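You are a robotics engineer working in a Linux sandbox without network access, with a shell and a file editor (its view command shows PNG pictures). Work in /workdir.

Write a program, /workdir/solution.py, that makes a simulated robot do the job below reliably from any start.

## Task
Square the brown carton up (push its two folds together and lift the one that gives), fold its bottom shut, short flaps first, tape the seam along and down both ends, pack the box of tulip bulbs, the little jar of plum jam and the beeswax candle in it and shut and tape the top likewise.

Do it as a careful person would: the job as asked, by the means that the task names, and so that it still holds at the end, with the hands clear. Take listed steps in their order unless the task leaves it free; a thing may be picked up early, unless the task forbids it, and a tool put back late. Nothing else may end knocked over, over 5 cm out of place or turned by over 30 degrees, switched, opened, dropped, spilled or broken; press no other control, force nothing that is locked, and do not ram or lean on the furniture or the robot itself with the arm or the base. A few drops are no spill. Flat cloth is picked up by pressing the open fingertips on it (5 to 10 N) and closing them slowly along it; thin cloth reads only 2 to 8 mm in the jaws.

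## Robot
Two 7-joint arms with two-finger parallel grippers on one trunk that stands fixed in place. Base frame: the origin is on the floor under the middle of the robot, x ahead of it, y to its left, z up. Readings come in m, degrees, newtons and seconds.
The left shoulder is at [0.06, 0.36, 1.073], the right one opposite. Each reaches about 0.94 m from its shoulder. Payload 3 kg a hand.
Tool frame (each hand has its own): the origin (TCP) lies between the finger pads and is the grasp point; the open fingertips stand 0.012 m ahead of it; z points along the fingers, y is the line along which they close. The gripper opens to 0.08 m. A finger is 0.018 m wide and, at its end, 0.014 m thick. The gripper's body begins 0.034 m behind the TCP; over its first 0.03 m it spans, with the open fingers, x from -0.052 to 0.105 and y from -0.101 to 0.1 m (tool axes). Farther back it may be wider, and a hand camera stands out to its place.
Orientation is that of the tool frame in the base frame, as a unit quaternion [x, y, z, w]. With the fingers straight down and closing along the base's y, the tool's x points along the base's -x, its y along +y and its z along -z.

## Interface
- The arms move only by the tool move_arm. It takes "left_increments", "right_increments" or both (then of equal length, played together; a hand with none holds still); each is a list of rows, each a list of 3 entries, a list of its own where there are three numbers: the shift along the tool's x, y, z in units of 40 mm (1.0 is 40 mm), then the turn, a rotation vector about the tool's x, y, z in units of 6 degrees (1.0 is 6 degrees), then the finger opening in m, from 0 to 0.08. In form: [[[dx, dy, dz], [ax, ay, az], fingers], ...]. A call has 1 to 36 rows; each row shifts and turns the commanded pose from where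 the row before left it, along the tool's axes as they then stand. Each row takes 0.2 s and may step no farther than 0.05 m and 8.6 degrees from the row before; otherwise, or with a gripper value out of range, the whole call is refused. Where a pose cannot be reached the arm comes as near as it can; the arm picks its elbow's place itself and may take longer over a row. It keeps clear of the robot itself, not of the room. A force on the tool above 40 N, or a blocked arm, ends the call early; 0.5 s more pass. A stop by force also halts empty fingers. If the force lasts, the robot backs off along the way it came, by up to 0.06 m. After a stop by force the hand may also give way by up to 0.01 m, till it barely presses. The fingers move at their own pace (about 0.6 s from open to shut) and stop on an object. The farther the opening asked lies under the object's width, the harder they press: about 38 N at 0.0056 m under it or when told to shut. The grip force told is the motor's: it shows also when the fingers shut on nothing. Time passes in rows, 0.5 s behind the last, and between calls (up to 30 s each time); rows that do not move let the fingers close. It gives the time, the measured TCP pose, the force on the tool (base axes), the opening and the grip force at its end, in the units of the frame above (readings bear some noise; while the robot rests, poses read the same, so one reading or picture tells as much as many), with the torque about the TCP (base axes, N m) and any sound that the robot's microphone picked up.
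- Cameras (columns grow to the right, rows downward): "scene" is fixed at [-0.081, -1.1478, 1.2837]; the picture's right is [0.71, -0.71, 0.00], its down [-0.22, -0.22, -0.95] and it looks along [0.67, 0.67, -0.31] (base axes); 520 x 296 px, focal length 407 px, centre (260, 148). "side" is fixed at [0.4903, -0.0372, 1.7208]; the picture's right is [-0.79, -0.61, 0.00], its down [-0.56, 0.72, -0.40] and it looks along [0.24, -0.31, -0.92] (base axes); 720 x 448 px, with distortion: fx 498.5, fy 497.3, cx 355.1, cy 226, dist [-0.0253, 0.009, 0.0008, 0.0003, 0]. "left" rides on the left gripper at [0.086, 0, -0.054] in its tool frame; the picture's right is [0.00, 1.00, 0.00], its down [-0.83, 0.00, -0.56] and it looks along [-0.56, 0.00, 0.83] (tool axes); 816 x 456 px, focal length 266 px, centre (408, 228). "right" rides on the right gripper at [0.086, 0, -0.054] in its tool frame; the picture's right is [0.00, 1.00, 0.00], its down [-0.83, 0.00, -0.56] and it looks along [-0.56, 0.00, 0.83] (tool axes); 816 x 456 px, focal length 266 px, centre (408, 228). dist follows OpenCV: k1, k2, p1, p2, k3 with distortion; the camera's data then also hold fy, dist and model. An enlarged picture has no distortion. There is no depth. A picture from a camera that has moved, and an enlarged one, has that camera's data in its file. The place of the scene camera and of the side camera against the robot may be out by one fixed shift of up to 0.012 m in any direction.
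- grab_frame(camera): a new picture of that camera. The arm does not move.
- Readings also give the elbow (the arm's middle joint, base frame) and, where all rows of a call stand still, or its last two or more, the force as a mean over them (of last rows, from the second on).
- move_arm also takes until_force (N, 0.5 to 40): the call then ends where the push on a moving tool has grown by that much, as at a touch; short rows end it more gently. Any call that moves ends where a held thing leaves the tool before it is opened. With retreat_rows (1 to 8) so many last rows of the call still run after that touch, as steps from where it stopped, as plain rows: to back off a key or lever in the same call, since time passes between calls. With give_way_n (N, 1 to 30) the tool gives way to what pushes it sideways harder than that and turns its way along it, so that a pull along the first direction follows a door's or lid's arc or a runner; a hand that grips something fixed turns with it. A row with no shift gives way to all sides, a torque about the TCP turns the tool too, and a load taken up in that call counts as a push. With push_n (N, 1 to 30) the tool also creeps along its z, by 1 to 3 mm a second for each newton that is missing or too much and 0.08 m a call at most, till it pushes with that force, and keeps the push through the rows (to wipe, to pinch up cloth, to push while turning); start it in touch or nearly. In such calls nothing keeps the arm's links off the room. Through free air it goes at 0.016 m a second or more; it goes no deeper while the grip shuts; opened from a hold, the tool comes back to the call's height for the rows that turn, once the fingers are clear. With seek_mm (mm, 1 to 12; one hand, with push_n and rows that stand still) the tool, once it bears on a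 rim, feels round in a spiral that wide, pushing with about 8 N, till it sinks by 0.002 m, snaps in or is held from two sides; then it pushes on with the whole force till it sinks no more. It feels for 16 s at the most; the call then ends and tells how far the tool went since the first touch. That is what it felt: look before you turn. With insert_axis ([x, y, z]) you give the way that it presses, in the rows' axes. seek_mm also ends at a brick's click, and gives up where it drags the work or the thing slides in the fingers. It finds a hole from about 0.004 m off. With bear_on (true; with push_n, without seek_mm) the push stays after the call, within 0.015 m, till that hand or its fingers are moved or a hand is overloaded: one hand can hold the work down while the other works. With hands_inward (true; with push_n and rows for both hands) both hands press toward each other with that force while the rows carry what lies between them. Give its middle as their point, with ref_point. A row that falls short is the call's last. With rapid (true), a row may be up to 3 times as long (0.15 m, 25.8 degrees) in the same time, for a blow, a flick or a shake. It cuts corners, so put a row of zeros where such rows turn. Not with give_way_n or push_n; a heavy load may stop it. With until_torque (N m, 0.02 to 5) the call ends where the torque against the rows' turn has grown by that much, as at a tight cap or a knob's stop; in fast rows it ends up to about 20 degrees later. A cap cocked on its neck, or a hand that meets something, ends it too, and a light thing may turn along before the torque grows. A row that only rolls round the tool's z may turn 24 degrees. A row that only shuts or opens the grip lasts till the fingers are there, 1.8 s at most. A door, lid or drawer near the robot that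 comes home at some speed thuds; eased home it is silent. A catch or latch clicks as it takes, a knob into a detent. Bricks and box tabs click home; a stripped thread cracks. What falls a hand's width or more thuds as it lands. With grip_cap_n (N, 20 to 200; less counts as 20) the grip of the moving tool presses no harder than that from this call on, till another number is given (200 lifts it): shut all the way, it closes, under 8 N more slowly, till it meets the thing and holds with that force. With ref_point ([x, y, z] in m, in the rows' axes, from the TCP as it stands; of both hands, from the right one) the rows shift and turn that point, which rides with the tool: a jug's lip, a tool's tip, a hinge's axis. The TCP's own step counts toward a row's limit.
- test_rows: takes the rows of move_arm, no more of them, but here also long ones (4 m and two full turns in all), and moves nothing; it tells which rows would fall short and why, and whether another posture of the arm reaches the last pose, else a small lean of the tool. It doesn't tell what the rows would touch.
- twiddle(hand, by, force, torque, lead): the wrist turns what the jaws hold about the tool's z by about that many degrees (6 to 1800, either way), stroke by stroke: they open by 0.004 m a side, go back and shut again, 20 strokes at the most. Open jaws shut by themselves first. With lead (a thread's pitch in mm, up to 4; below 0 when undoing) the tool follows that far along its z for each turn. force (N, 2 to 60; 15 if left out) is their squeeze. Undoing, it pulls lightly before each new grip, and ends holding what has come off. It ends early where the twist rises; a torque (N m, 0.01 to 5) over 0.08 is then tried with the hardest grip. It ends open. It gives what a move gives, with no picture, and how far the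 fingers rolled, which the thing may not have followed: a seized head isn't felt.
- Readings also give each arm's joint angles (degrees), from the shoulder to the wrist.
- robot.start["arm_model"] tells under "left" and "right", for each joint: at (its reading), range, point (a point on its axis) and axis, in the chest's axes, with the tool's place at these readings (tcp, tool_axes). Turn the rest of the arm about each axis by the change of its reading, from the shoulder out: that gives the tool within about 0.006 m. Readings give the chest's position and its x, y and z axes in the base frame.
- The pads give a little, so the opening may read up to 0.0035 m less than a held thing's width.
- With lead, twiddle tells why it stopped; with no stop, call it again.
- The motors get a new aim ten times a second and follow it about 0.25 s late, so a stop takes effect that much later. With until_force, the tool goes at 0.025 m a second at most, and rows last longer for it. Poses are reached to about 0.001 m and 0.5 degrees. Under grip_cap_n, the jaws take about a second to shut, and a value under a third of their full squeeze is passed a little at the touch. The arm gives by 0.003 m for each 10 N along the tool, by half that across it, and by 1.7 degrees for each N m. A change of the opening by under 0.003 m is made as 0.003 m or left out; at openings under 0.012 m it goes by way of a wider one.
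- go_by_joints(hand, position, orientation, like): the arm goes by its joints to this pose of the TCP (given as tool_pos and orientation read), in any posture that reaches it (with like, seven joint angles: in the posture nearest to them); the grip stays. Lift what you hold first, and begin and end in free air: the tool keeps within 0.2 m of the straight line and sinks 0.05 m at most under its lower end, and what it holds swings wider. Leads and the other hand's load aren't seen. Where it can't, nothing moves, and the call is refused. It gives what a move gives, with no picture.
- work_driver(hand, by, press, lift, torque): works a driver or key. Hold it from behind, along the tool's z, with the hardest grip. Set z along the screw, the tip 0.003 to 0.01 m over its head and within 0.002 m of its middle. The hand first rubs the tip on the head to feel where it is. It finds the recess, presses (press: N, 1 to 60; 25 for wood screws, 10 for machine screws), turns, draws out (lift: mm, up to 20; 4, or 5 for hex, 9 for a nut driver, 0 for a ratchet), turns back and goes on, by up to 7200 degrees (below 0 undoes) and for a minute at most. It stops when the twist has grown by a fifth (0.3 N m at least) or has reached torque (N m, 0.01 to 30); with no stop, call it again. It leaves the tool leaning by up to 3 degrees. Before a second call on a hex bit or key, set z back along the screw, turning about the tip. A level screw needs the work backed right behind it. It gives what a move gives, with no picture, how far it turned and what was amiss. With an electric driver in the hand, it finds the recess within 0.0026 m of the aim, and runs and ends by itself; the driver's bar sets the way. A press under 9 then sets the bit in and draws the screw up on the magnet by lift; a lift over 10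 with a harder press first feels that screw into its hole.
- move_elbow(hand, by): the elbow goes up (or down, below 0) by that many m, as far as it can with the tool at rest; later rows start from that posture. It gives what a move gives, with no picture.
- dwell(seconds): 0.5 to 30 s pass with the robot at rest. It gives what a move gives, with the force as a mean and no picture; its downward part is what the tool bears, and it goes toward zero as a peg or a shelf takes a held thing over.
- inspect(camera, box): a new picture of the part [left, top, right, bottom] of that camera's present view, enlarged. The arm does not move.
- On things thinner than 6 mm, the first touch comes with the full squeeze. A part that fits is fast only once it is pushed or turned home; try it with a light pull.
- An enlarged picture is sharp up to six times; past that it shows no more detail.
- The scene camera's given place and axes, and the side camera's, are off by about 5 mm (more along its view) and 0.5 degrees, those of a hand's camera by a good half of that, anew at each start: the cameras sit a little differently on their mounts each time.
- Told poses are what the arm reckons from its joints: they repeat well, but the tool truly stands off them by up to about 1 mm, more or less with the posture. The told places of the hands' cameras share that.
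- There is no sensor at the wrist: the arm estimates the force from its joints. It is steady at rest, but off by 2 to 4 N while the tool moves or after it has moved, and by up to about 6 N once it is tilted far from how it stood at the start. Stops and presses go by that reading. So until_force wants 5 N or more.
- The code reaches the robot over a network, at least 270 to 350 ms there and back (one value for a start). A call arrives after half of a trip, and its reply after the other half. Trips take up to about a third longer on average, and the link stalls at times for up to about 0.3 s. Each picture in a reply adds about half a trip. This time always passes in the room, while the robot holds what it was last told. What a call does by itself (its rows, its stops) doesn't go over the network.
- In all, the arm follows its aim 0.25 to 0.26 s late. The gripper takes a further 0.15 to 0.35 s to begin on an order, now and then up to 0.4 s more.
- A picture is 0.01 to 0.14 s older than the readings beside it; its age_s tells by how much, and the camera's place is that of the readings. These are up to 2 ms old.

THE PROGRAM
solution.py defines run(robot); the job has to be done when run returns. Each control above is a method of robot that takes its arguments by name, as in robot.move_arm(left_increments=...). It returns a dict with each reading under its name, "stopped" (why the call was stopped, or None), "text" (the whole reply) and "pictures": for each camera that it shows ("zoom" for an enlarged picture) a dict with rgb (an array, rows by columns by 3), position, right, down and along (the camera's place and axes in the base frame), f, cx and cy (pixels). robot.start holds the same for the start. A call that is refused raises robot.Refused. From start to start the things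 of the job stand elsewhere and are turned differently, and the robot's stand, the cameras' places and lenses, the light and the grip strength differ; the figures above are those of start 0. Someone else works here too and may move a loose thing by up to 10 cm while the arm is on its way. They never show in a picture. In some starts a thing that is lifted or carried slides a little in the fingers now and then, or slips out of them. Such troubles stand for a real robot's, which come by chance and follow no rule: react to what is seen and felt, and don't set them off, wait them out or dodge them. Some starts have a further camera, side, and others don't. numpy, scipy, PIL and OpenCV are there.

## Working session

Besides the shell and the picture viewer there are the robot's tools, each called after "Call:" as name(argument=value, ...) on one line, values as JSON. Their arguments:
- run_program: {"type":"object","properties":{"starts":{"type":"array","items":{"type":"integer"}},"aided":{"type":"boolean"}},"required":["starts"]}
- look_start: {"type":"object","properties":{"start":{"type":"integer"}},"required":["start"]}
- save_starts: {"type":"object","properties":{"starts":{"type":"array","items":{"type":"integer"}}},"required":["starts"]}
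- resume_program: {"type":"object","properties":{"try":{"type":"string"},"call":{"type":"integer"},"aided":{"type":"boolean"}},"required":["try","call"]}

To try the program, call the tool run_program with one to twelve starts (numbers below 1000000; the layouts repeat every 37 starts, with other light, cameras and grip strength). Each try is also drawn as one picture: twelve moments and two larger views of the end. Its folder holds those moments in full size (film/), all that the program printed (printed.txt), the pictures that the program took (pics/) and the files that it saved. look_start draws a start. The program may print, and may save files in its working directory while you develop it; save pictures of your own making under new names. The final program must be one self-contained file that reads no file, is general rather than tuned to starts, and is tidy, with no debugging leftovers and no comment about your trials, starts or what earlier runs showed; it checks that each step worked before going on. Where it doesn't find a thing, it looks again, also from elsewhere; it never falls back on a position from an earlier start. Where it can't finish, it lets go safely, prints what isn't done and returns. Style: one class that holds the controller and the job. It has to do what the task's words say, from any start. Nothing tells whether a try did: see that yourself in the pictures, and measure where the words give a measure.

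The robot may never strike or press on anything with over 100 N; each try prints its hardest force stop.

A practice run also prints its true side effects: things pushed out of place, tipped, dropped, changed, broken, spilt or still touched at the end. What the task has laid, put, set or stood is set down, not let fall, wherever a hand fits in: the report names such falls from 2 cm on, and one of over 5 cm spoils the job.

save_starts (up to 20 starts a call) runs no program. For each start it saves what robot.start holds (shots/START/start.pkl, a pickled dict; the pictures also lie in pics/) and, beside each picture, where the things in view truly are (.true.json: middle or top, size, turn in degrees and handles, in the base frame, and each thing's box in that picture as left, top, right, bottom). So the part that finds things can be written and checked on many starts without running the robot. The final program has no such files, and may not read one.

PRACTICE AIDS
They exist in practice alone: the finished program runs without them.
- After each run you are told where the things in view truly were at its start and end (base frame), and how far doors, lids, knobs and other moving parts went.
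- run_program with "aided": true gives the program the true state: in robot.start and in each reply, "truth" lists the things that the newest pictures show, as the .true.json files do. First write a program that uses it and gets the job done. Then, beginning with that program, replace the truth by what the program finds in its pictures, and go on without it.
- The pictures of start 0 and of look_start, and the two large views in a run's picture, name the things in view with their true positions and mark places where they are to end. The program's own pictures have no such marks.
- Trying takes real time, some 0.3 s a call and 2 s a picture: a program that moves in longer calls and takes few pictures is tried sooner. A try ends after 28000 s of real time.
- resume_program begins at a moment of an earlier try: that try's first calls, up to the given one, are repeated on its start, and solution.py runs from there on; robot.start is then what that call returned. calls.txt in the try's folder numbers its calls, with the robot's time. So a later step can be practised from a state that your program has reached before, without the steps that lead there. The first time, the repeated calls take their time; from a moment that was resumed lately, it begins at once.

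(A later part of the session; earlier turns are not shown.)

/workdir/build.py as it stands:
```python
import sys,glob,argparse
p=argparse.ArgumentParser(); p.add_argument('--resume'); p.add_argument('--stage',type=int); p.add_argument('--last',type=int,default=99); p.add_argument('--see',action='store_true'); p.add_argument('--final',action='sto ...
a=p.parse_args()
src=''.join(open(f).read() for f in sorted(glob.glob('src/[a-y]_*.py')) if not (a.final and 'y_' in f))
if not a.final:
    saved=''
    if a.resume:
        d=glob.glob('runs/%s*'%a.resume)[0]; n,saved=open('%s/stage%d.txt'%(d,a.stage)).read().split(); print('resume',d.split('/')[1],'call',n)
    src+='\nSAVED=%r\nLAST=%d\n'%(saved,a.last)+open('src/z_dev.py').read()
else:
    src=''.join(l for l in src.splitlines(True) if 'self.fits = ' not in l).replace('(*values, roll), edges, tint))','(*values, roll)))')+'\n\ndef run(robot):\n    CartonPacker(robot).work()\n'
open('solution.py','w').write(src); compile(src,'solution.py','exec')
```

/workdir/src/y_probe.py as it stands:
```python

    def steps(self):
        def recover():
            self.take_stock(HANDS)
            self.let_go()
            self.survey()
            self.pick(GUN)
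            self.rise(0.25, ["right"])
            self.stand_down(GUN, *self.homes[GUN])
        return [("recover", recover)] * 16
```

```bash
cd /workdir && cat src/c_vision.py src/z_dev.py
```

```text
    # ---------------------------------------------------------------- looking

    def look(self, hand, fingers=False):
        """A view from the hand's camera, without its fingers and what they hold unless these are asked for."""
        position, rotation = self.pose(hand)
        hidden = [] if fingers else [finger_hull(side, self.gap(hand)) for side in (-1, 1)]
        if hand == "right" and self.held:
            hidden.append(np.array(list(itertools.product((-0.04, 0.04), (-0.027, 0.027), (-0.01, 0.05)))))
        return make_view(self.robot.grab_frame(camera=hand)["pictures"][hand], position + rotation @ self.mount[hand],
                         [position + points @ rotation.T for points in hidden])

    def calibrate(self, hand):
        """Finds how the camera sits on the hand from where it sees the open fingers' pads."""
        view, (position, rotation) = self.look(hand, fingers=True), self.pose(hand)
        pads = position + np.vstack([np.stack([way[:-1], way[1:]], axis=1) for way in (PAD, PAD * [1, -1, 1])]) @ rotation.T

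        def figure(shift, eye):
            return pads + shift, np.zeros((0, 4, 3))

        shifts = np.mgrid[-12:13, -12:13, -16:17].reshape(3, -1).T / 1000 @ view.axes.T
        scores = support(view, view.fine, outline(view, figure, np.zeros(3)) + shifts[:, None, None])[0]
        shift = snap([view], figure, shifts[scores.argmax()], np.full(3, 0.003), (3, 2, 2))
        found, length = rating([view], figure, shift)
        if found > 0.35 * length:
            self.mount[hand] = self.mount[hand] - shift @ rotation

    def shape(self, name):
        return shape_of(name, self.rolls[name])

    def fit_thing(self, name, views, feet, floor=0.0, hiding=()):
        """Looks for a loose thing near these feet, and where it was last seen. Returns (x, y, yaw, roll) or None."""
        fits = []
        for roll in GUN_RESTS if name == GUN else (0, 90):
            figure = thing_figure(name, roll, floor, hiding)
            yaws = range(0, 360, 12) if name == GUN else [0]
            twists = range(-15, 16, 3) if name == GUN else range(-90, 90, 6) if roll or name == TULIPS else [0]
            guesses = [slide(views, figure, place, 0.027, twists, 1, 0.003)[0] for place in patches(
                views, TINTS[name], [box for box, _ in thing_parts(name, roll, np.zeros(3), floor)[:2]], feet, yaws, 2)]
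            if name in self.things and roll == self.rolls[name]:
                guesses.append(np.r_[self.things[name][0][:2], self.things[name][1]])
            for values in guesses:
                values = snap(views, figure, values, np.array([0.003, 0.003, 3]))
                found, length = rating(views, figure, values)
                edges = found / (length + 60)
                tint = tint_share(views, TINTS[name], filling([box for box, _ in thing_parts(name, roll, values, floor)[:2]]))
                if edges > 0.22 and tint > 0.12 and np.linalg.norm(feet[:, :2] - values[:2], axis=1).min() < 0.015:
                    fits.append((edges + 0.3 * tint - 0.05 * (roll != self.rolls[name]), (*values, roll), edges, tint))
        self.fits = fits
        return max(fits)[1] if fits else None

    def note_thing(self, name, fit):
        """Takes over a fit, with the yaw that is nearest to the known one. Returns how much that changed."""
        foot, yaw, roll = np.r_[fit[:2], TABLE], fit[2], fit[3]
        known_foot, known_yaw = self.things.get(name, (foot, yaw))
        twist = wrap(yaw - known_yaw, 360 if name == GUN else 180) * (roll > 0 or name in (GUN, TULIPS))
        change = np.linalg.norm(foot - known_foot) + abs(twist) / 1000 + (roll != self.rolls[name])
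        self.things[name], self.rolls[name] = (foot, known_yaw + twist), roll
        return change

    def free_table(self, names):
        """The places on the table that neither these things nor the standing carton take up."""
        blocks = [(*self.things[name], self.shape(name)) for name in names]
        blocks += [(self.middle, self.yaw, (HALF_A, HALF_N, 0, self.rim))] if self.rim else []
        return TABLE_TOP[np.min([np.ones(len(TABLE_TOP))] + [block_distance(TABLE_TOP, *block) for block in blocks], axis=0) > 0.005]

    def fit_near(self, name):
        feet = self.free_table(set(self.things) - {name})
        return self.fit_thing(name, [self.look("right")], feet[np.linalg.norm(feet - self.things[name][0], axis=1) < 0.13])

    def find_thing(self, name):
        """Looks at a thing from the right hand. Returns how far it is from where it was expected."""
        fit = self.fit_near(name)
        if fit is None:
            raise RuntimeError(f"the {name} is not where it was seen")
        return self.note_thing(name, fit)

    def still_there(self, name):
        fit = self.fit_near(name)
        return fit is not None and np.linalg.norm(self.things[name][0][:2] - fit[:2]) < 0.015

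    def carton_figure(self, values, eye):
        boxes = carton_boxes(values, self.rim)
        return box_lines(boxes), boxes

    def carton_values(self):
        return np.r_[self.middle[:2], self.yaw, self.wall, [self.flaps[flap] for flap in FLAPS if self.rim]]

    def fit_carton(self, views, guesses, bent):
        """Fits the carton, the first guess being the likeliest; if it was `bent`, all its angles are tried. Returns whether it is there."""
        def refined(values):
            if bent and self.rim is None:
                values = scan(views, self.carton_figure, values, 3, np.arange(2, 110, 3))
            for flap in range(4 if bent and self.rim else 0):
                values = scan(views, self.carton_figure, values, 4 + flap, np.arange(-126, 91, 4), slice(12 * flap, 12 * flap + 12))
            return snap(views, self.carton_figure, values, np.array([0.003, 0.003, 2, 2, 8, 8, 8, 8])[:len(values)])

        fits = [refined(guess) for guess in guesses]
        found, length = np.transpose([rating(views, self.carton_figure, values) for values in fits])
        best = np.argmax(found - CHANCE * length + 0.02 * length[0] * (np.arange(len(fits)) == 0))
        self.fits = best, fits, found / (length + 1), length
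        if found[best] < 0.2 * length[best] + 100:
            return False
        values = fits[best]
        self.middle, self.yaw, self.wall = np.r_[values[:2], TABLE], values[2], values[3]
        self.flaps = dict(zip(FLAPS, values[4:]))
        return True

    def find_carton(self, hands, bent=False):
        """Looks at the carton from these hands. Returns how far it is from where it was expected."""
        self.views, known = [self.look(hand) for hand in hands], self.carton_values()
        if not self.fit_carton(self.views, [known] + slide(self.views, self.carton_figure, known, 0.11, range(-27, 28, 3), 2, 0.008), bent):
            raise RuntimeError("the carton is not where it was seen")
        return np.linalg.norm(self.middle[:2] - known[:2])

    def find_lying(self, views):
        """Searches the whole table for the carton that does not stand yet."""
        flat = np.vstack([UP * (TABLE + CARD), np.diag([(LONG_WALL + SHORT_WALL) / 2, WALL_HEIGHT / 2 + FLAP, CARD])])
        places = patches(views, CARD_TINT, [flat], TABLE_TOP[::3], range(-180, 0, 12), 2)
        guesses = [np.r_[x, y, yaw + twist, 2] for x, y, yaw in places for twist in (0, 180)]
        guesses = guesses if self.middle is None else [self.carton_values()] + guesses
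        return self.fit_carton(views, [slide(views, self.carton_figure, guess, 0.06, range(-18, 19, 3), 1, 0.006)[0] for guess in guesses], True)

    def find_all(self, views, missing):
        """Returns those of the missing things that these views do not show."""
        for name in list(missing):
            if name == CARTON:
                found = self.find_lying(views)
            else:
                found = self.fit_thing(name, views, self.free_table(set(self.things) - set(missing)))
                if found:
                    self.note_thing(name, found)
            missing = [other for other in missing if other != name or not found]
        return missing

    def survey(self):
        """Looks the table over, from further places as long as something is missing."""
        missing = [name for name in (GUN, TULIPS, CANDLE, JAR) if name not in self.packed] + [CARTON] * (self.rim is None)
        self.rise(0.3)
        for x, left_y, right_y, pitch in ((0.55, -0.03, -0.52, 0), (0.62, 0.10, -0.64, 12), (0.60, -0.10, -0.38, 5)):
            self.travel(*[(np.array([x, y, TABLE + 0.33]), leaning(heading(0), pitch, heading(180)), OPEN) for y in (left_y, right_y)])
            if self.middle is None:
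                for hand in HANDS:
                    self.calibrate(hand)
            missing = self.find_all([self.look(hand) for hand in HANDS], missing)
            if not missing:
                break
        if missing == [self.grasp[0]] and self.in_carton(missing[0]):
            self.stow(missing.pop())
        if missing:
            raise RuntimeError("could not find the " + " and the ".join(missing))
        self.travel(left=self.rest_pose("left"))

    def in_carton(self, name):
        """Whether a good that slipped from the fingers lies in the open carton."""
        if self.rim != RIM_UPRIGHT or name == GUN:
            return False
        self.view_carton()
        feet = TABLE_TOP[block_distance(TABLE_TOP, self.middle, self.yaw, (HALF_A - 0.02, HALF_N - 0.02, 0, 1)) < 0]
        return self.fit_thing(name, self.views, feet, FLOOR, carton_boxes(self.carton_values(), self.rim)) is not None

    def tape_shares(self, views):
        """How well the tape's two edges show on each half of the seam and down each end."""
        top, shares = self.middle + UP * (self.rim + CARD), []
        boxes = carton_boxes(self.carton_values(), self.rim)[4:8]
        for out in (self.a, -self.a):
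            corner = top + out * (HALF_A + CARD)
            for way in ([top, top + out * (HALF_A - 0.005)], [corner - UP * 0.012, corner - UP * 0.036]):
                lines = np.array([np.add(way, self.n * side * TAPE / 2) for side in (1, -1)])
                shifts = np.outer(np.arange(-0.018, 0.0181, 0.0005), self.n)[:, None, None]
                found, length = sum(support(view, view.fine, cut(lines, seen_pieces(view.eye, lines, boxes)) + shifts) for view in views)
                shares.append((found / (length + 1)).max())
        return shares


# ======================= development harness =======================
import json, pickle, base64, traceback, time
class Proxy:
    def __init__(s, robot, dev): s.r = robot; s.d = dev; s.start = robot.start; s.Refused = robot.Refused
    def __getattr__(s, name):
        def call(**kw):
            r = getattr(s.r, name)(**kw); s.d.note(name, kw, r); return r
        return call
TN = {TULIPS: "box of tulip bulbs", JAR: "little jar of plum jam", CANDLE: "beeswax candle", GUN: "teal tape gun"}
class Dev(CartonPacker):
    def __init__(s, robot):
        s.f = open("log.txt", "w"); s.pf = open("looks.jsonl", "w"); s.calls = 0; s.T = {}; s.tag = ""; s.first = 0; s.t0 = time.time()
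        s.seen(robot.start)
        if SAVED:
            s.__dict__.update(pickle.loads(base64.b64decode(SAVED))); s.robot = Proxy(robot, s)
            if "rolls" not in s.__dict__: s.rolls = dict.fromkeys(SHAPES, 0)
            if "left_tool_pos" in robot.start: s.state = robot.start
        else: CartonPacker.__init__(s, Proxy(robot, s))
    def out(s, *a): print(*a, file=s.f, flush=True)
    def seen(s, r):
        tr = r.get("truth") or []
        s.now = {t["name"]: t for t in (tr["things"] if isinstance(tr, dict) else tr)}; s.T.update(s.now)
    def summary(s):
        T = s.now; o = ""
        if "brown carton" in T: t = T["brown carton"]; o += "(%s) y%s t%s " % (" ".join("%.0f" % (1000 * x) for x in t["centre"]), t["yaw"], t["tilt"])
        g = lambda n: "%.0f" % T["brown carton " + n]["now"] if "brown carton " + n in T else "?"
        o += "w" + (g("left wall") if g("left wall") != "?" else g("right wall"))
        e = "top" if s.rim == RIM_UPRIGHT else "bottom"
        return o + " " + e[0] + "[" + " ".join(g("%s %s flap" % (k, e)) for k in ("left", "right", "front", "back")) + "]"
    def note(s, name, kw, r):
        s.calls += 1; before = dict(s.T); s.seen(r)
        for k, t in s.now.items():
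            if k in before and "centre" in t and k != TN.get(s.held) and "carton " not in k and (k != "brown carton" or name != "move_arm" or "swing" in [f.name for f in traceback.extract_stack()]):
                d = np.linalg.norm(np.array(t["centre"]) - before[k]["centre"])
                if d > 0.012: s.out("JUMP", k, before[k]["centre"], before[k].get("yaw"), t["centre"], t.get("yaw"), t.get("tilt"))
        who = [f.name for f in traceback.extract_stack()[:-2] if f.name not in ("call", "play", "move", "run", "work", "<lambda>", "<module>", "go", "_run_code", "_run_module_as_main", "hover", "look", "<listcomp>")][-2:]
        f = lambda v, k, n: " ".join(("%." + str(n) + "f") % (x * k) for x in v)
        o = "#%d t%.0f %s" % (s.calls, r.get("t", -1), ">".join(who))
        if name == "move_arm":
            for h in HANDS:
                if h + "_increments" in kw: o += " |%s p(%s) F(%s) g%.1f" % (h[0].upper(), f(r[h + "_tool_pos"], 1000, 0), f(r[h + "_wrist_force"], 1, 0), 1000 * r[h + "_finger_gap"])
            if r["stopped"]: o += " STOP " + str(r["stopped"])[11:90]
            ex = [l for l in r["text"].split("\n") if l and not l.startswith(("left_", "right_", "t:", "chest", "stopped in", "stops so far")) and "joints allow" not in l and "mean" not in l]
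            if ex: o += " TXT " + " / ".join(ex)[:200]
            if s.held and TN[s.held] in s.now:
                t = s.now[TN[s.held]]; Rm = Rotation.from_quat(r["right_orientation"]).as_matrix(); P = np.array(r["right_tool_pos"])
                o += " HELD(%s)" % f(Rm.T @ (np.array(t["centre"]) - P), 1000, 0) + ("h(%s)" % f(Rm.T @ (np.array(t["handles"][0]) - P), 1000, 0) if "handles" in t else "") + "t%s G%.0f T(%s)" % (t["tilt"], r["right_gripper_force"], f(Rm.T @ r["right_torque"], 1, 2))
            if s.now: o += " >> " + s.summary()
        elif kw.get("camera"):
            h = kw.get("camera")
            print(json.dumps(dict(n=s.calls, who=who, cam=h, truth=s.now, rim=s.rim, held=s.held, flaps=s.flaps, middle=None if s.middle is None else s.middle.tolist(), yaw=s.yaw, wall=getattr(s, "wall", None),
                  things={k: [v[0].tolist(), float(v[1])] for k, v in s.things.items()}, tool=[s.state.get(h + "_tool_pos"), s.state.get(h + "_orientation"), s.state.get(h + "_finger_gap")], mount=s.mount[h].tolist() if h in HANDS else None, rolls=s.rolls,
                  position=np.array(next(iter(r["pictures"].values()))["position"]).tolist())), file=s.pf, flush=True)
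        elif name == "go_by_joints": o += " GOBY %s %s" % (np.round(kw["like"]), r[kw["hand"] + "_joint angles"])
        s.out(o)
    def play(s, path, slack, options):
        try: return CartonPacker.play(s, path, slack, options)
        finally:
            for h, poses in path.items():
                p, R = s.pose(h); e = p - poses[-1][0]; t = angle_between(R, poses[-1][1])
                if len(poses) > 1 and poses[-1] is poses[-2]: s.out("   err", h, np.round(e * 1000, 1), "%.2f deg" % t, s.state[h + "_joint angles"])
    def let_go(s):
        s.out("FAILED (see printed)", s.state["left_joint angles"], s.state["right_joint angles"]); s.robot.grab_frame(camera="scene"); CartonPacker.let_go(s)
    def go(s):
        steps = s.steps()
        for i in range(s.first, min(len(steps), LAST)):
            s.first = i
            keep = {k: v for k, v in s.__dict__.items() if k not in ("f", "pf", "robot", "t0", "now") and k not in SKIP}
            keep["state"] = {k: v for k, v in s.state.items() if k not in ("pictures", "truth", "arm_model")}
            open("stage%d.txt" % i, "w").write("%d %s" % (s.calls, base64.b64encode(pickle.dumps(keep)).decode()))
            s.out("=== stage", i, steps[i][0], "call", s.calls, "real %.0f" % (time.time() - s.t0))
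            if not s.attempt(*steps[i]): s.out("GAVE UP"); s.let_go(); return
        s.out("=== end", s.calls)
        s.travel(*map(s.rest_pose, HANDS))
    def true_carton(s):
        T, rim = s.T, s.rim
        try:
            if rim is None:
                y = T["brown carton inside"]["yaw"]; ax = T["brown carton front bottom flap"]["axis"]; y += wrap(np.degrees(np.arctan2(ax[1], ax[0])) - y, 180) / 2
                m = np.array([*T["brown carton"]["centre"][:2], 0.77]) + 0.07 * heading(y)
                return np.array([m[0], m[1], y, (s.now.get("brown carton left wall") or T["brown carton right wall"])["now"]])
            F = [T["brown carton %s %s flap" % (k, "top" if rim < 0.12 else "bottom")] for k in ("left", "right", "front", "back")]
            P = np.array([t["pivot"] for t in F]); m = P.mean(0); d = P[1] - P[0]
            y = s.yaw + wrap(np.degrees(np.arctan2(d[1], d[0])) - s.yaw, 180); d = P[3] - P[2]; w = (np.degrees(np.arctan2(d[1], d[0])) - y) % 180
            fl = {int(round((np.degrees(np.arctan2(*(p - m)[1::-1])) - y) / 90) % 4) * 90: t["now"] for t, p in zip(F, P)}
            return np.array([m[0], m[1], y, w] + [fl[k] for k in FLAPS])
        except KeyError: return None
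    def fit_carton(s, views, guesses, bent):
        t0 = time.process_time(); ok = CartonPacker.fit_carton(s, views, guesses, bent); best, fits, q, length = s.fits
        v = fits[best]; t = s.true_carton() if s.yaw is not None else None; f = lambda v: " ".join("%.0f" % x for x in v)
        o = "SEE carton %s best%d q%.2f L%.0f (%s) %.1f w%.0f [%s]" % (ok, best, q[best], length[best], f(v[:2] * 1000), v[2], v[3], f(v[4:]))
        if t is not None:
            e = v - t; e[2] = wrap(e[2]); bad = np.linalg.norm(e[:2]) > 0.004 or abs(e[2]) > 2 or abs(e[3]) > 5 or (len(e) > 4 and np.abs(e[4:]).max() > 12)
            o += " ERR(%.1f %.1f) %.1f w%.1f [%s]%s" % (e[0] * 1000, e[1] * 1000, e[2], e[3], f(e[4:]), " BAD" * int(bad))
        s.out(o + " cpu%.1f" % (time.process_time() - t0)); return ok
    def fit_thing(s, name, views, feet, *a):
        t0 = time.process_time(); fit = CartonPacker.fit_thing(s, name, views, feet, *a); o = "SEE %s" % name
        if fit:
            b = max(s.fits); o += " (%.0f %.0f) %.1f tip%d e%.2f t%.2f" % (fit[0] * 1000, fit[1] * 1000, fit[2], fit[3], b[2], b[3]); t = s.T.get(TN[name])
            if t:
                e = np.subtract(fit[:2], t["centre"][:2]); ey = wrap(fit[2] - t["yaw"], 360 if name == GUN else 180) * (name in (GUN, TULIPS))
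                o += " ERR(%.1f %.1f) %.1f tilt%s%s" % (e[0] * 1000, e[1] * 1000, ey, t.get("tilt"), " BAD" * int(np.linalg.norm(e) > 0.006 or abs(ey) > 5))
        else: o += " NONE BAD"
        s.out(o + " cpu%.1f" % (time.process_time() - t0)); return fit
    def tape_shares(s, views):
        r = CartonPacker.tape_shares(s, views); s.out("SEE tape", np.round(r, 2), "BAD" * int(min(r) < 0.6)); return r
    def calibrate(s, hand):
        m = s.mount[hand]; CartonPacker.calibrate(s, hand); s.out("SEE mount", hand, np.round((s.mount[hand] - m) * 1000, 1))
SKIP = ("views", "fits")
def run(robot):
    Dev(robot).go()
```

```bash
cd /workdir && cat src/a_sight.py; cat lc; cat fl
```

```text
# A box is its middle and three half axes. A figure is a function of some values, the first three of
# them x, y and yaw, and of the eye's place; it gives a thing's edges as lines, and the boxes that hide them.
BOX_EDGES = np.array([[np.roll([end, u, v], axis) for end in (-1, 1)] for axis in range(3) for u in (-1, 1) for v in (-1, 1)])
OPPONENTS = np.array([[1, -1, 0], [0, 1, -1], [1 / 3, 1 / 3, 1 / 3]], np.float32).T
FAINT = 0.02                        # the slope of an edge that just counts
CHANCE = 0.15                       # this share of a figure lies on some edge anyway


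def box_lines(boxes):
    return (boxes[:, None, None, 0] + np.einsum("eci,bij->becj", BOX_EDGES, boxes[:, 1:])).reshape(-1, 2, 3)


def drum_lines(middle, half_axis, radius, eye):
    """The outline of a cylinder: its nearer end, and its flanks with the arc between them."""
    half_axis = half_axis * np.sign(half_axis @ (eye - middle))
    side = unit(np.cross(half_axis, eye - middle))
    front = unit(np.cross(side, half_axis))
    flank = np.arccos(min(1.0, radius / (front @ (eye - middle))))
    near, far = [middle + half_axis * end + radius * (np.outer(np.cos(angles), front) + np.outer(np.sin(angles), side))
                 for end, angles in ((1, np.linspace(-np.pi, np.pi, 29)), (-1, np.linspace(-flank, flank, 13)))]
    rest = np.vstack([far[0] + 2 * half_axis, far, far[-1] + 2 * half_axis])
    return np.vstack([np.stack([way[:-1], way[1:]], axis=1) for way in (near, rest)])


def make_view(picture, eye, hidden):
    """A picture made ready for fitting. `hidden` lists point sets whose hulls block the sight."""
    view = SimpleNamespace(eye=eye, axes=np.column_stack([picture[key] for key in ("right", "down", "along")]),
                           f=picture["f"], centre=np.array([picture["cx"], picture["cy"]]) - 0.5)
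    free = np.pad(np.ones(np.subtract(picture["rgb"].shape[:2], (32, 4)), np.float32), ((2, 30), (2, 2)))
    for points in hidden:
        cv2.fillConvexPoly(free, cv2.convexHull(project(view, points).astype(np.int32)), 0.0)
    view.free = free
    view.tints = np.log(cv2.GaussianBlur(picture["rgb"].astype(np.float32), (0, 0), 0.8) + 15) @ OPPONENTS
    pixels = project(view, TABLE_TOP[::7])
    wood = sample(view.tints, pixels[sample(free, pixels) > 0])
    if len(wood):
        view.tints -= np.median(wood[wood[:, 2] >= np.percentile(wood[:, 2], 65)], axis=0)
    view.slopes = dx, dy = [cv2.Sobel(view.tints, -1, x, 1 - x, scale=1 / 8) * free[..., None] for x in (1, 0)]
    # Edges by their doubled direction: so clutter cancels out, and they can be blurred.
    edges = np.dstack([(dy * dy - dx * dx).sum(2), -2 * (dx * dy).sum(2)]) / ((dx * dx + dy * dy).sum(2, keepdims=True) + FAINT ** 2)
    blurred = [cv2.GaussianBlur(edges, (0, 0), sigma) for sigma in (0.5, 3, 10)]
    view.fine, view.coarse = blurred[0] - blurred[2], 1.6 * (blurred[1] - blurred[2])
    return view


def project(view, points):
    local = (points - view.eye) @ view.axes
    return np.clip(local[..., :2] / np.maximum(local[..., 2:], 1e-4) * view.f + view.centre, -5000, 5000)


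def sample(image, pixels):
    column, row = np.moveaxis((pixels + 0.5).astype(int), -1, 0)
    return image[np.clip(row, 0, image.shape[0] - 1), np.clip(column, 0, image.shape[1] - 1)]


def in_sight(eye, points, boxes):
    inverse, size = np.linalg.inv(boxes[:, 1:]), 1 - 0.0002 / np.linalg.norm(boxes[:, None, 1:], axis=3)
    start, ray = (points - boxes[:, None, 0]) @ inverse, (eye - points) @ inverse + 1e-12
    first, second = (-size - start) / ray, (size - start) / ray
    return ~(np.maximum(np.minimum(first, second).max(2), 0) < np.maximum(first, second).min(2)).any(0)


def cut(lines, pieces):
    """The ends of the pieces (line numbers, where along them) of these lines."""
    index, parts = pieces
    return lines[index, :1] + parts[..., None] * (lines[index, 1:] - lines[index, :1])


def seen_pieces(eye, lines, boxes, spacing=0.02):
    """Divides the lines into pieces that span `spacing` radians, and keeps those that no box hides."""
    counts = np.ceil(np.linalg.norm(lines[:, 1] - lines[:, 0], axis=1) / np.linalg.norm(lines.mean(1) - eye, axis=1) / spacing).astype(int)
    index = np.repeat(np.arange(len(lines)), counts)
    parts = ((np.arange(len(index)) - np.repeat(np.cumsum(counts) - counts, counts))[:, None] + [0, 1]) / counts[index, None]
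    keep = in_sight(eye, cut(lines, (index, parts)).mean(1), boxes)
    return index[keep], parts[keep]


def support(view, edges, ends):
    """How many pixels of the pieces lie on like edges, and how many are in view."""
    pixels = project(view, ends)
    middle, (dx, dy) = pixels.mean(-2), np.moveaxis(pixels[..., 1, :] - pixels[..., 0, :], -1, 0)
    found, length = sample(edges, middle), np.hypot(dx, dy) + 1e-6
    along = (found[..., 0] * (dx * dx - dy * dy) + found[..., 1] * 2 * dx * dy) / length
    return (np.array([along, length]) * sample(view.free, middle)).sum(-1)


def outline(view, figure, values, spacing=0.02):
    lines, boxes = figure(values, view.eye)
    return cut(lines, seen_pieces(view.eye, lines, boxes, spacing))


def rating(views, figure, values):
    return sum(support(view, view.fine, outline(view, figure, values)) for view in views)


def scan(views, figure, values, index, options, part=slice(None)):
    """The values with the best of the options at this index, judged by the part of the figure's lines that moves."""
    lines, boxes = figure(values, None)
    others, judges = np.delete(lines, part, axis=0), [copy.copy(view) for view in views]
    for view in judges:                 # edges that the rest of the figure explains are left out
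        taken = project(view, cut(others, seen_pieces(view.eye, others, boxes))).astype(np.int32)
        view.free = cv2.polylines(view.free.copy(), taken, False, 0.0, 5)

    def score(trial):
        lines, boxes = figure(trial, None)
        found, length = sum(support(view, view.coarse, cut(lines[part], seen_pieces(view.eye, lines[part], boxes, 0.04))) for view in judges)
        return found - CHANCE * length - min(30, abs(trial[index] - values[index]))

    trials = np.tile(values, (len(options), 1))
    trials[:, index] = options
    return max([values, *trials], key=score)


def peaks(places, scores, count, distance):
    """The best few of the places (x, y, yaw) that lie apart."""
    found = []
    for _ in range(count):
        found.append(places[scores.argmax()])
        scores = np.where(np.linalg.norm((places - found[-1]) * [1, 1, 0.002], axis=1) < distance, -np.inf, scores)
    return found


def slide(views, figure, values, reach, twists, count, step):
    """The few places round that of `values` where the figure fits best."""
    offsets = np.arange(-(reach // step), reach // step + 1) * step
    shifts = np.array([(x, y, 0) for x in offsets for y in offsets if np.hypot(x, y) <= reach])
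    turned = [np.r_[values[:2], values[2] + twist, values[3:]] for twist in twists]
    scores = [sum(support(view, view.coarse, outline(view, figure, trial, 6 * step) + shifts[:, None, None])[0] for view in views) for trial in turned]
    places = np.vstack([trial[:3] + shifts for trial in turned])
    return [np.r_[place, values[3:]] for place in peaks(places, np.ravel(scores), count, 2.5 * step)]


def nearest_edges(view, pixels, reach):
    """For pieces given by their ends' pixels: their normals, and the place and weight of the edges beside them."""
    run = pixels[:, 1] - pixels[:, 0]
    normals = run[:, ::-1] * [1, -1] / (np.linalg.norm(run, axis=1, keepdims=True) + 1e-6)
    offsets = np.arange(-reach, reach + 0.1, 0.25)
    probes = (pixels.mean(1)[:, None] + offsets[:, None] * normals[:, None]).astype(np.float32)
    dx, dy = [cv2.remap(slope, probes, None, cv2.INTER_LINEAR) for slope in view.slopes]
    power = ((dx * normals[:, None, :1] + dy * normals[:, None, 1:]) ** 2).sum(2)
    crest = (power >= np.roll(power, 1, 1)) & (power > np.roll(power, -1, 1)) & (np.abs(offsets) < reach)
    weights = crest * power / (power + 2 * FAINT ** 2) * np.exp(-(offsets / reach) ** 2)
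    return normals, probes[np.arange(len(probes)), weights.argmax(1)], weights.max(1)


def snap(views, figure, values, leeway, reaches=(7, 4, 2.5, 2)):
    """Draws the figure onto the edges next to it; each value may stray by about its leeway."""
    start = values
    for reach in reaches:
        marks = []
        for view in views:
            lines, boxes = figure(values, view.eye)
            pieces = seen_pieces(view.eye, lines, boxes)
            if len(pieces[0]):
                marks.append((view, pieces, *nearest_edges(view, project(view, cut(lines, pieces)), reach)))

        def misfit(trial):
            return np.concatenate([(trial - start) / leeway] + [
                weights * ((project(view, cut(figure(trial, view.eye)[0], pieces).mean(1)) - targets) * normals).sum(1)
                for view, pieces, normals, targets, weights in marks])

        values = least_squares(misfit, values, loss="cauchy", f_scale=reach / 3, x_scale=leeway, max_nfev=3).x
        values = np.where(np.abs(values - start) < 5 * leeway, values, start)
    return values


def carton_boxes(values, rim):
    """The upper flaps, the walls and the lower flaps. Values: x, y, yaw, wall angle and, standing, flap angles."""
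    (a, n), swing, centre = axes(values[2]), np.radians(values[3]), np.r_[values[:2], TABLE]
    if rim is None:
        across, axis, folds = a * np.cos(swing) + UP * np.sin(swing), n, np.zeros((4, 1))
        centre += UP * CARD + (across - a) * SHORT_WALL / 2
    else:
        across, axis, folds = heading(values[2] + values[3]), UP, np.radians(values[4:])[:, None]
        centre += UP * (rim - WALL_HEIGHT / 2)
    spans = np.array([a * (HALF_A - CARD / 2), across * (HALF_N - CARD / 2)])
    offsets, widths = np.vstack([spans, -spans]), spans[[1, 0, 1, 0]]
    along = widths / np.linalg.norm(widths, axis=1, keepdims=True)
    out = offsets - along * (offsets * along).sum(1, keepdims=True)
    out /= np.linalg.norm(out, axis=1, keepdims=True)
    middles, heights = centre + offsets + out * CARD / 2, np.outer(WALL_HEIGHT / 2 - np.tile([SHORT_DROP, 0], 2), axis)
    upper, lower = [[middles + heights * end + way * FLAP / 2, widths - along * SLOT, way * FLAP / 2, face * CARD / 2] for end, way, face in (
        (1, axis * np.cos(folds) - out * np.sin(folds), out * np.cos(folds) + axis * np.sin(folds)), (-1, np.tile(-axis, (4, 1)), out))]
    boxes = np.hstack([upper, [middles, widths, heights, out * CARD / 2], lower]).swapaxes(0, 1)
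    return boxes[:8] if rim == RIM_UPRIGHT else boxes


def thing_parts(name, roll, values, floor=0.0):
    """Each part of a loose thing as a box, with whether it is round."""
    nose, height = GUN_RESTS[roll] if name == GUN else (0, shape_of(name, roll)[3] / 2)
    rotation = turn(UP, values[2]) @ turn(heading(-90), nose) @ turn(heading(0), roll)
    middle = np.r_[values[:2], TABLE + floor + height]
    return [(np.vstack([middle + rotation @ (x, y, (low + high - SHAPES[name][3]) / 2), (rotation * (size[0], size[-1], (high - low) / 2)).T]),
             len(size) == 1) for x, y, low, high, *size in PARTS[name]]


def thing_figure(name, roll, floor, hiding):
    def figure(values, eye):
        parts = thing_parts(name, roll, values, floor)
        lines = [drum_lines(box[0], box[3], np.linalg.norm(box[1]), eye) if is_round else box_lines(box[None]) for box, is_round in parts]
        return np.vstack(lines), np.array([box for box, is_round in parts if not is_round] + list(hiding)).reshape(-1, 4, 3)

    return figure


def filling(boxes):
    cube = np.array(list(itertools.product((-0.65, 0, 0.65), (-0.65, 0, 0.65), (-0.5, 0.5))))
    return np.vstack([box[0] + cube @ box[1:] for box in boxes])


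def tint_share(views, tints, points):
    """For each set of points, the share of them that has one of these tints."""
    found = seen = 0
    for view in views:
        pixels = project(view, points)
        colours, free = sample(view.tints, pixels), sample(view.free, pixels)
        likeness = np.max([np.exp(-(((colours - np.float32(mean)) / np.float32(spread)) ** 2).sum(-1) / 2) for mean, spread in tints], axis=0)
        found, seen = found + (likeness * free).sum(-1), seen + free.sum(-1)
    return found / (seen + 0.1 * points.shape[-2])


def patches(views, tints, boxes, feet, yaws, count):
    """The few places where boxes, given at the origin, show these tints and their surroundings do not."""
    ring = np.array([boxes[0][0] + unit(way) * (np.abs(boxes[0][1:] @ unit(way)).sum() + 0.012) for way in map(heading, range(0, 360, 45))])
    ring[:, 2] = TABLE
    places = np.array([np.c_[feet[:, :2], np.full(len(feet), yaw)] for yaw in yaws]).reshape(-1, 3)
    inner, outer = [np.concatenate([tint_share(views, tints, points @ turn(UP, yaw).T + feet[:, None] * (1, 1, 0)) for yaw in yaws])
                    for points in (filling(boxes), ring)]
    return peaks(places, inner - 0.7 * outer, count, 0.04)


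def finger_hull(side, gap):
    """Points round one finger, in the tool frame."""
    return np.array([(x, side * (gap / 2 + y), z) for x in (-0.012, 0.012)
                     for y, z in ((-0.003, 0.014), (0.017, 0.014), (-0.003, -0.01), (0.034, -0.025), (0.003, -0.036), (0.034, -0.036))])
#!/bin/bash
# lc [run-glob|-] [from-regex] [max lines] [width]: compact log
cd /workdir; if [ -z "$1" ] || [ "$1" = "-" ]; then ds=$(ls -d runs/* | tail -1); else ds=$(ls -d runs/$1); fi
for d in $ds; do echo $d $(date +%H:%M); sed -n "/${2:-.}/,\$p" $d/log.txt | grep -v '   err\| t-1 ' | sed 's/ >> .*//;s/approached as far as the arm can: //;s/ (1 is at the shoulder)//;s/h([-0-9 ]*)//;s/(right hand): the //;s/; the commanded pose.*TXT/ /;s/; the commanded pose[a-z ]*//;s/ cpu.*//;s/force on the tool changed by as much as was asked[a-z; ]*/touch /' | head -${3:-60} | cut -c1-${4:-170}; done
#!/bin/bash
# fl rundir-prefix [B] [max]: context of first failures
cd /workdir; for d in $(ls -d runs/$1*); do echo "== $d $(grep '^===' $d/log.txt | tail -1) G:$(grep -o ' G[0-9]* ' $d/log.txt | sort | uniq -c | sort -rn | head -1 | awk '{print $2}')"; grep -v '   err' $d/log.txt | sed 's/ >> .*//;s/approached as far as the arm can: //;s/ (1 is at the shoulder)//;s/h([-0-9 ]*)//;s/; the commanded pose is now th//' | grep -E -m${3:-3} -B${2:-1} 'FAILED|JUMP|MOVED|GOBY' | cut -c1-${4:-220}; done
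```

```bash
cd /workdir && mv src/y_probe.py tmp/y_probe_old.py && python3 build.py
```

```text
(no output)
```

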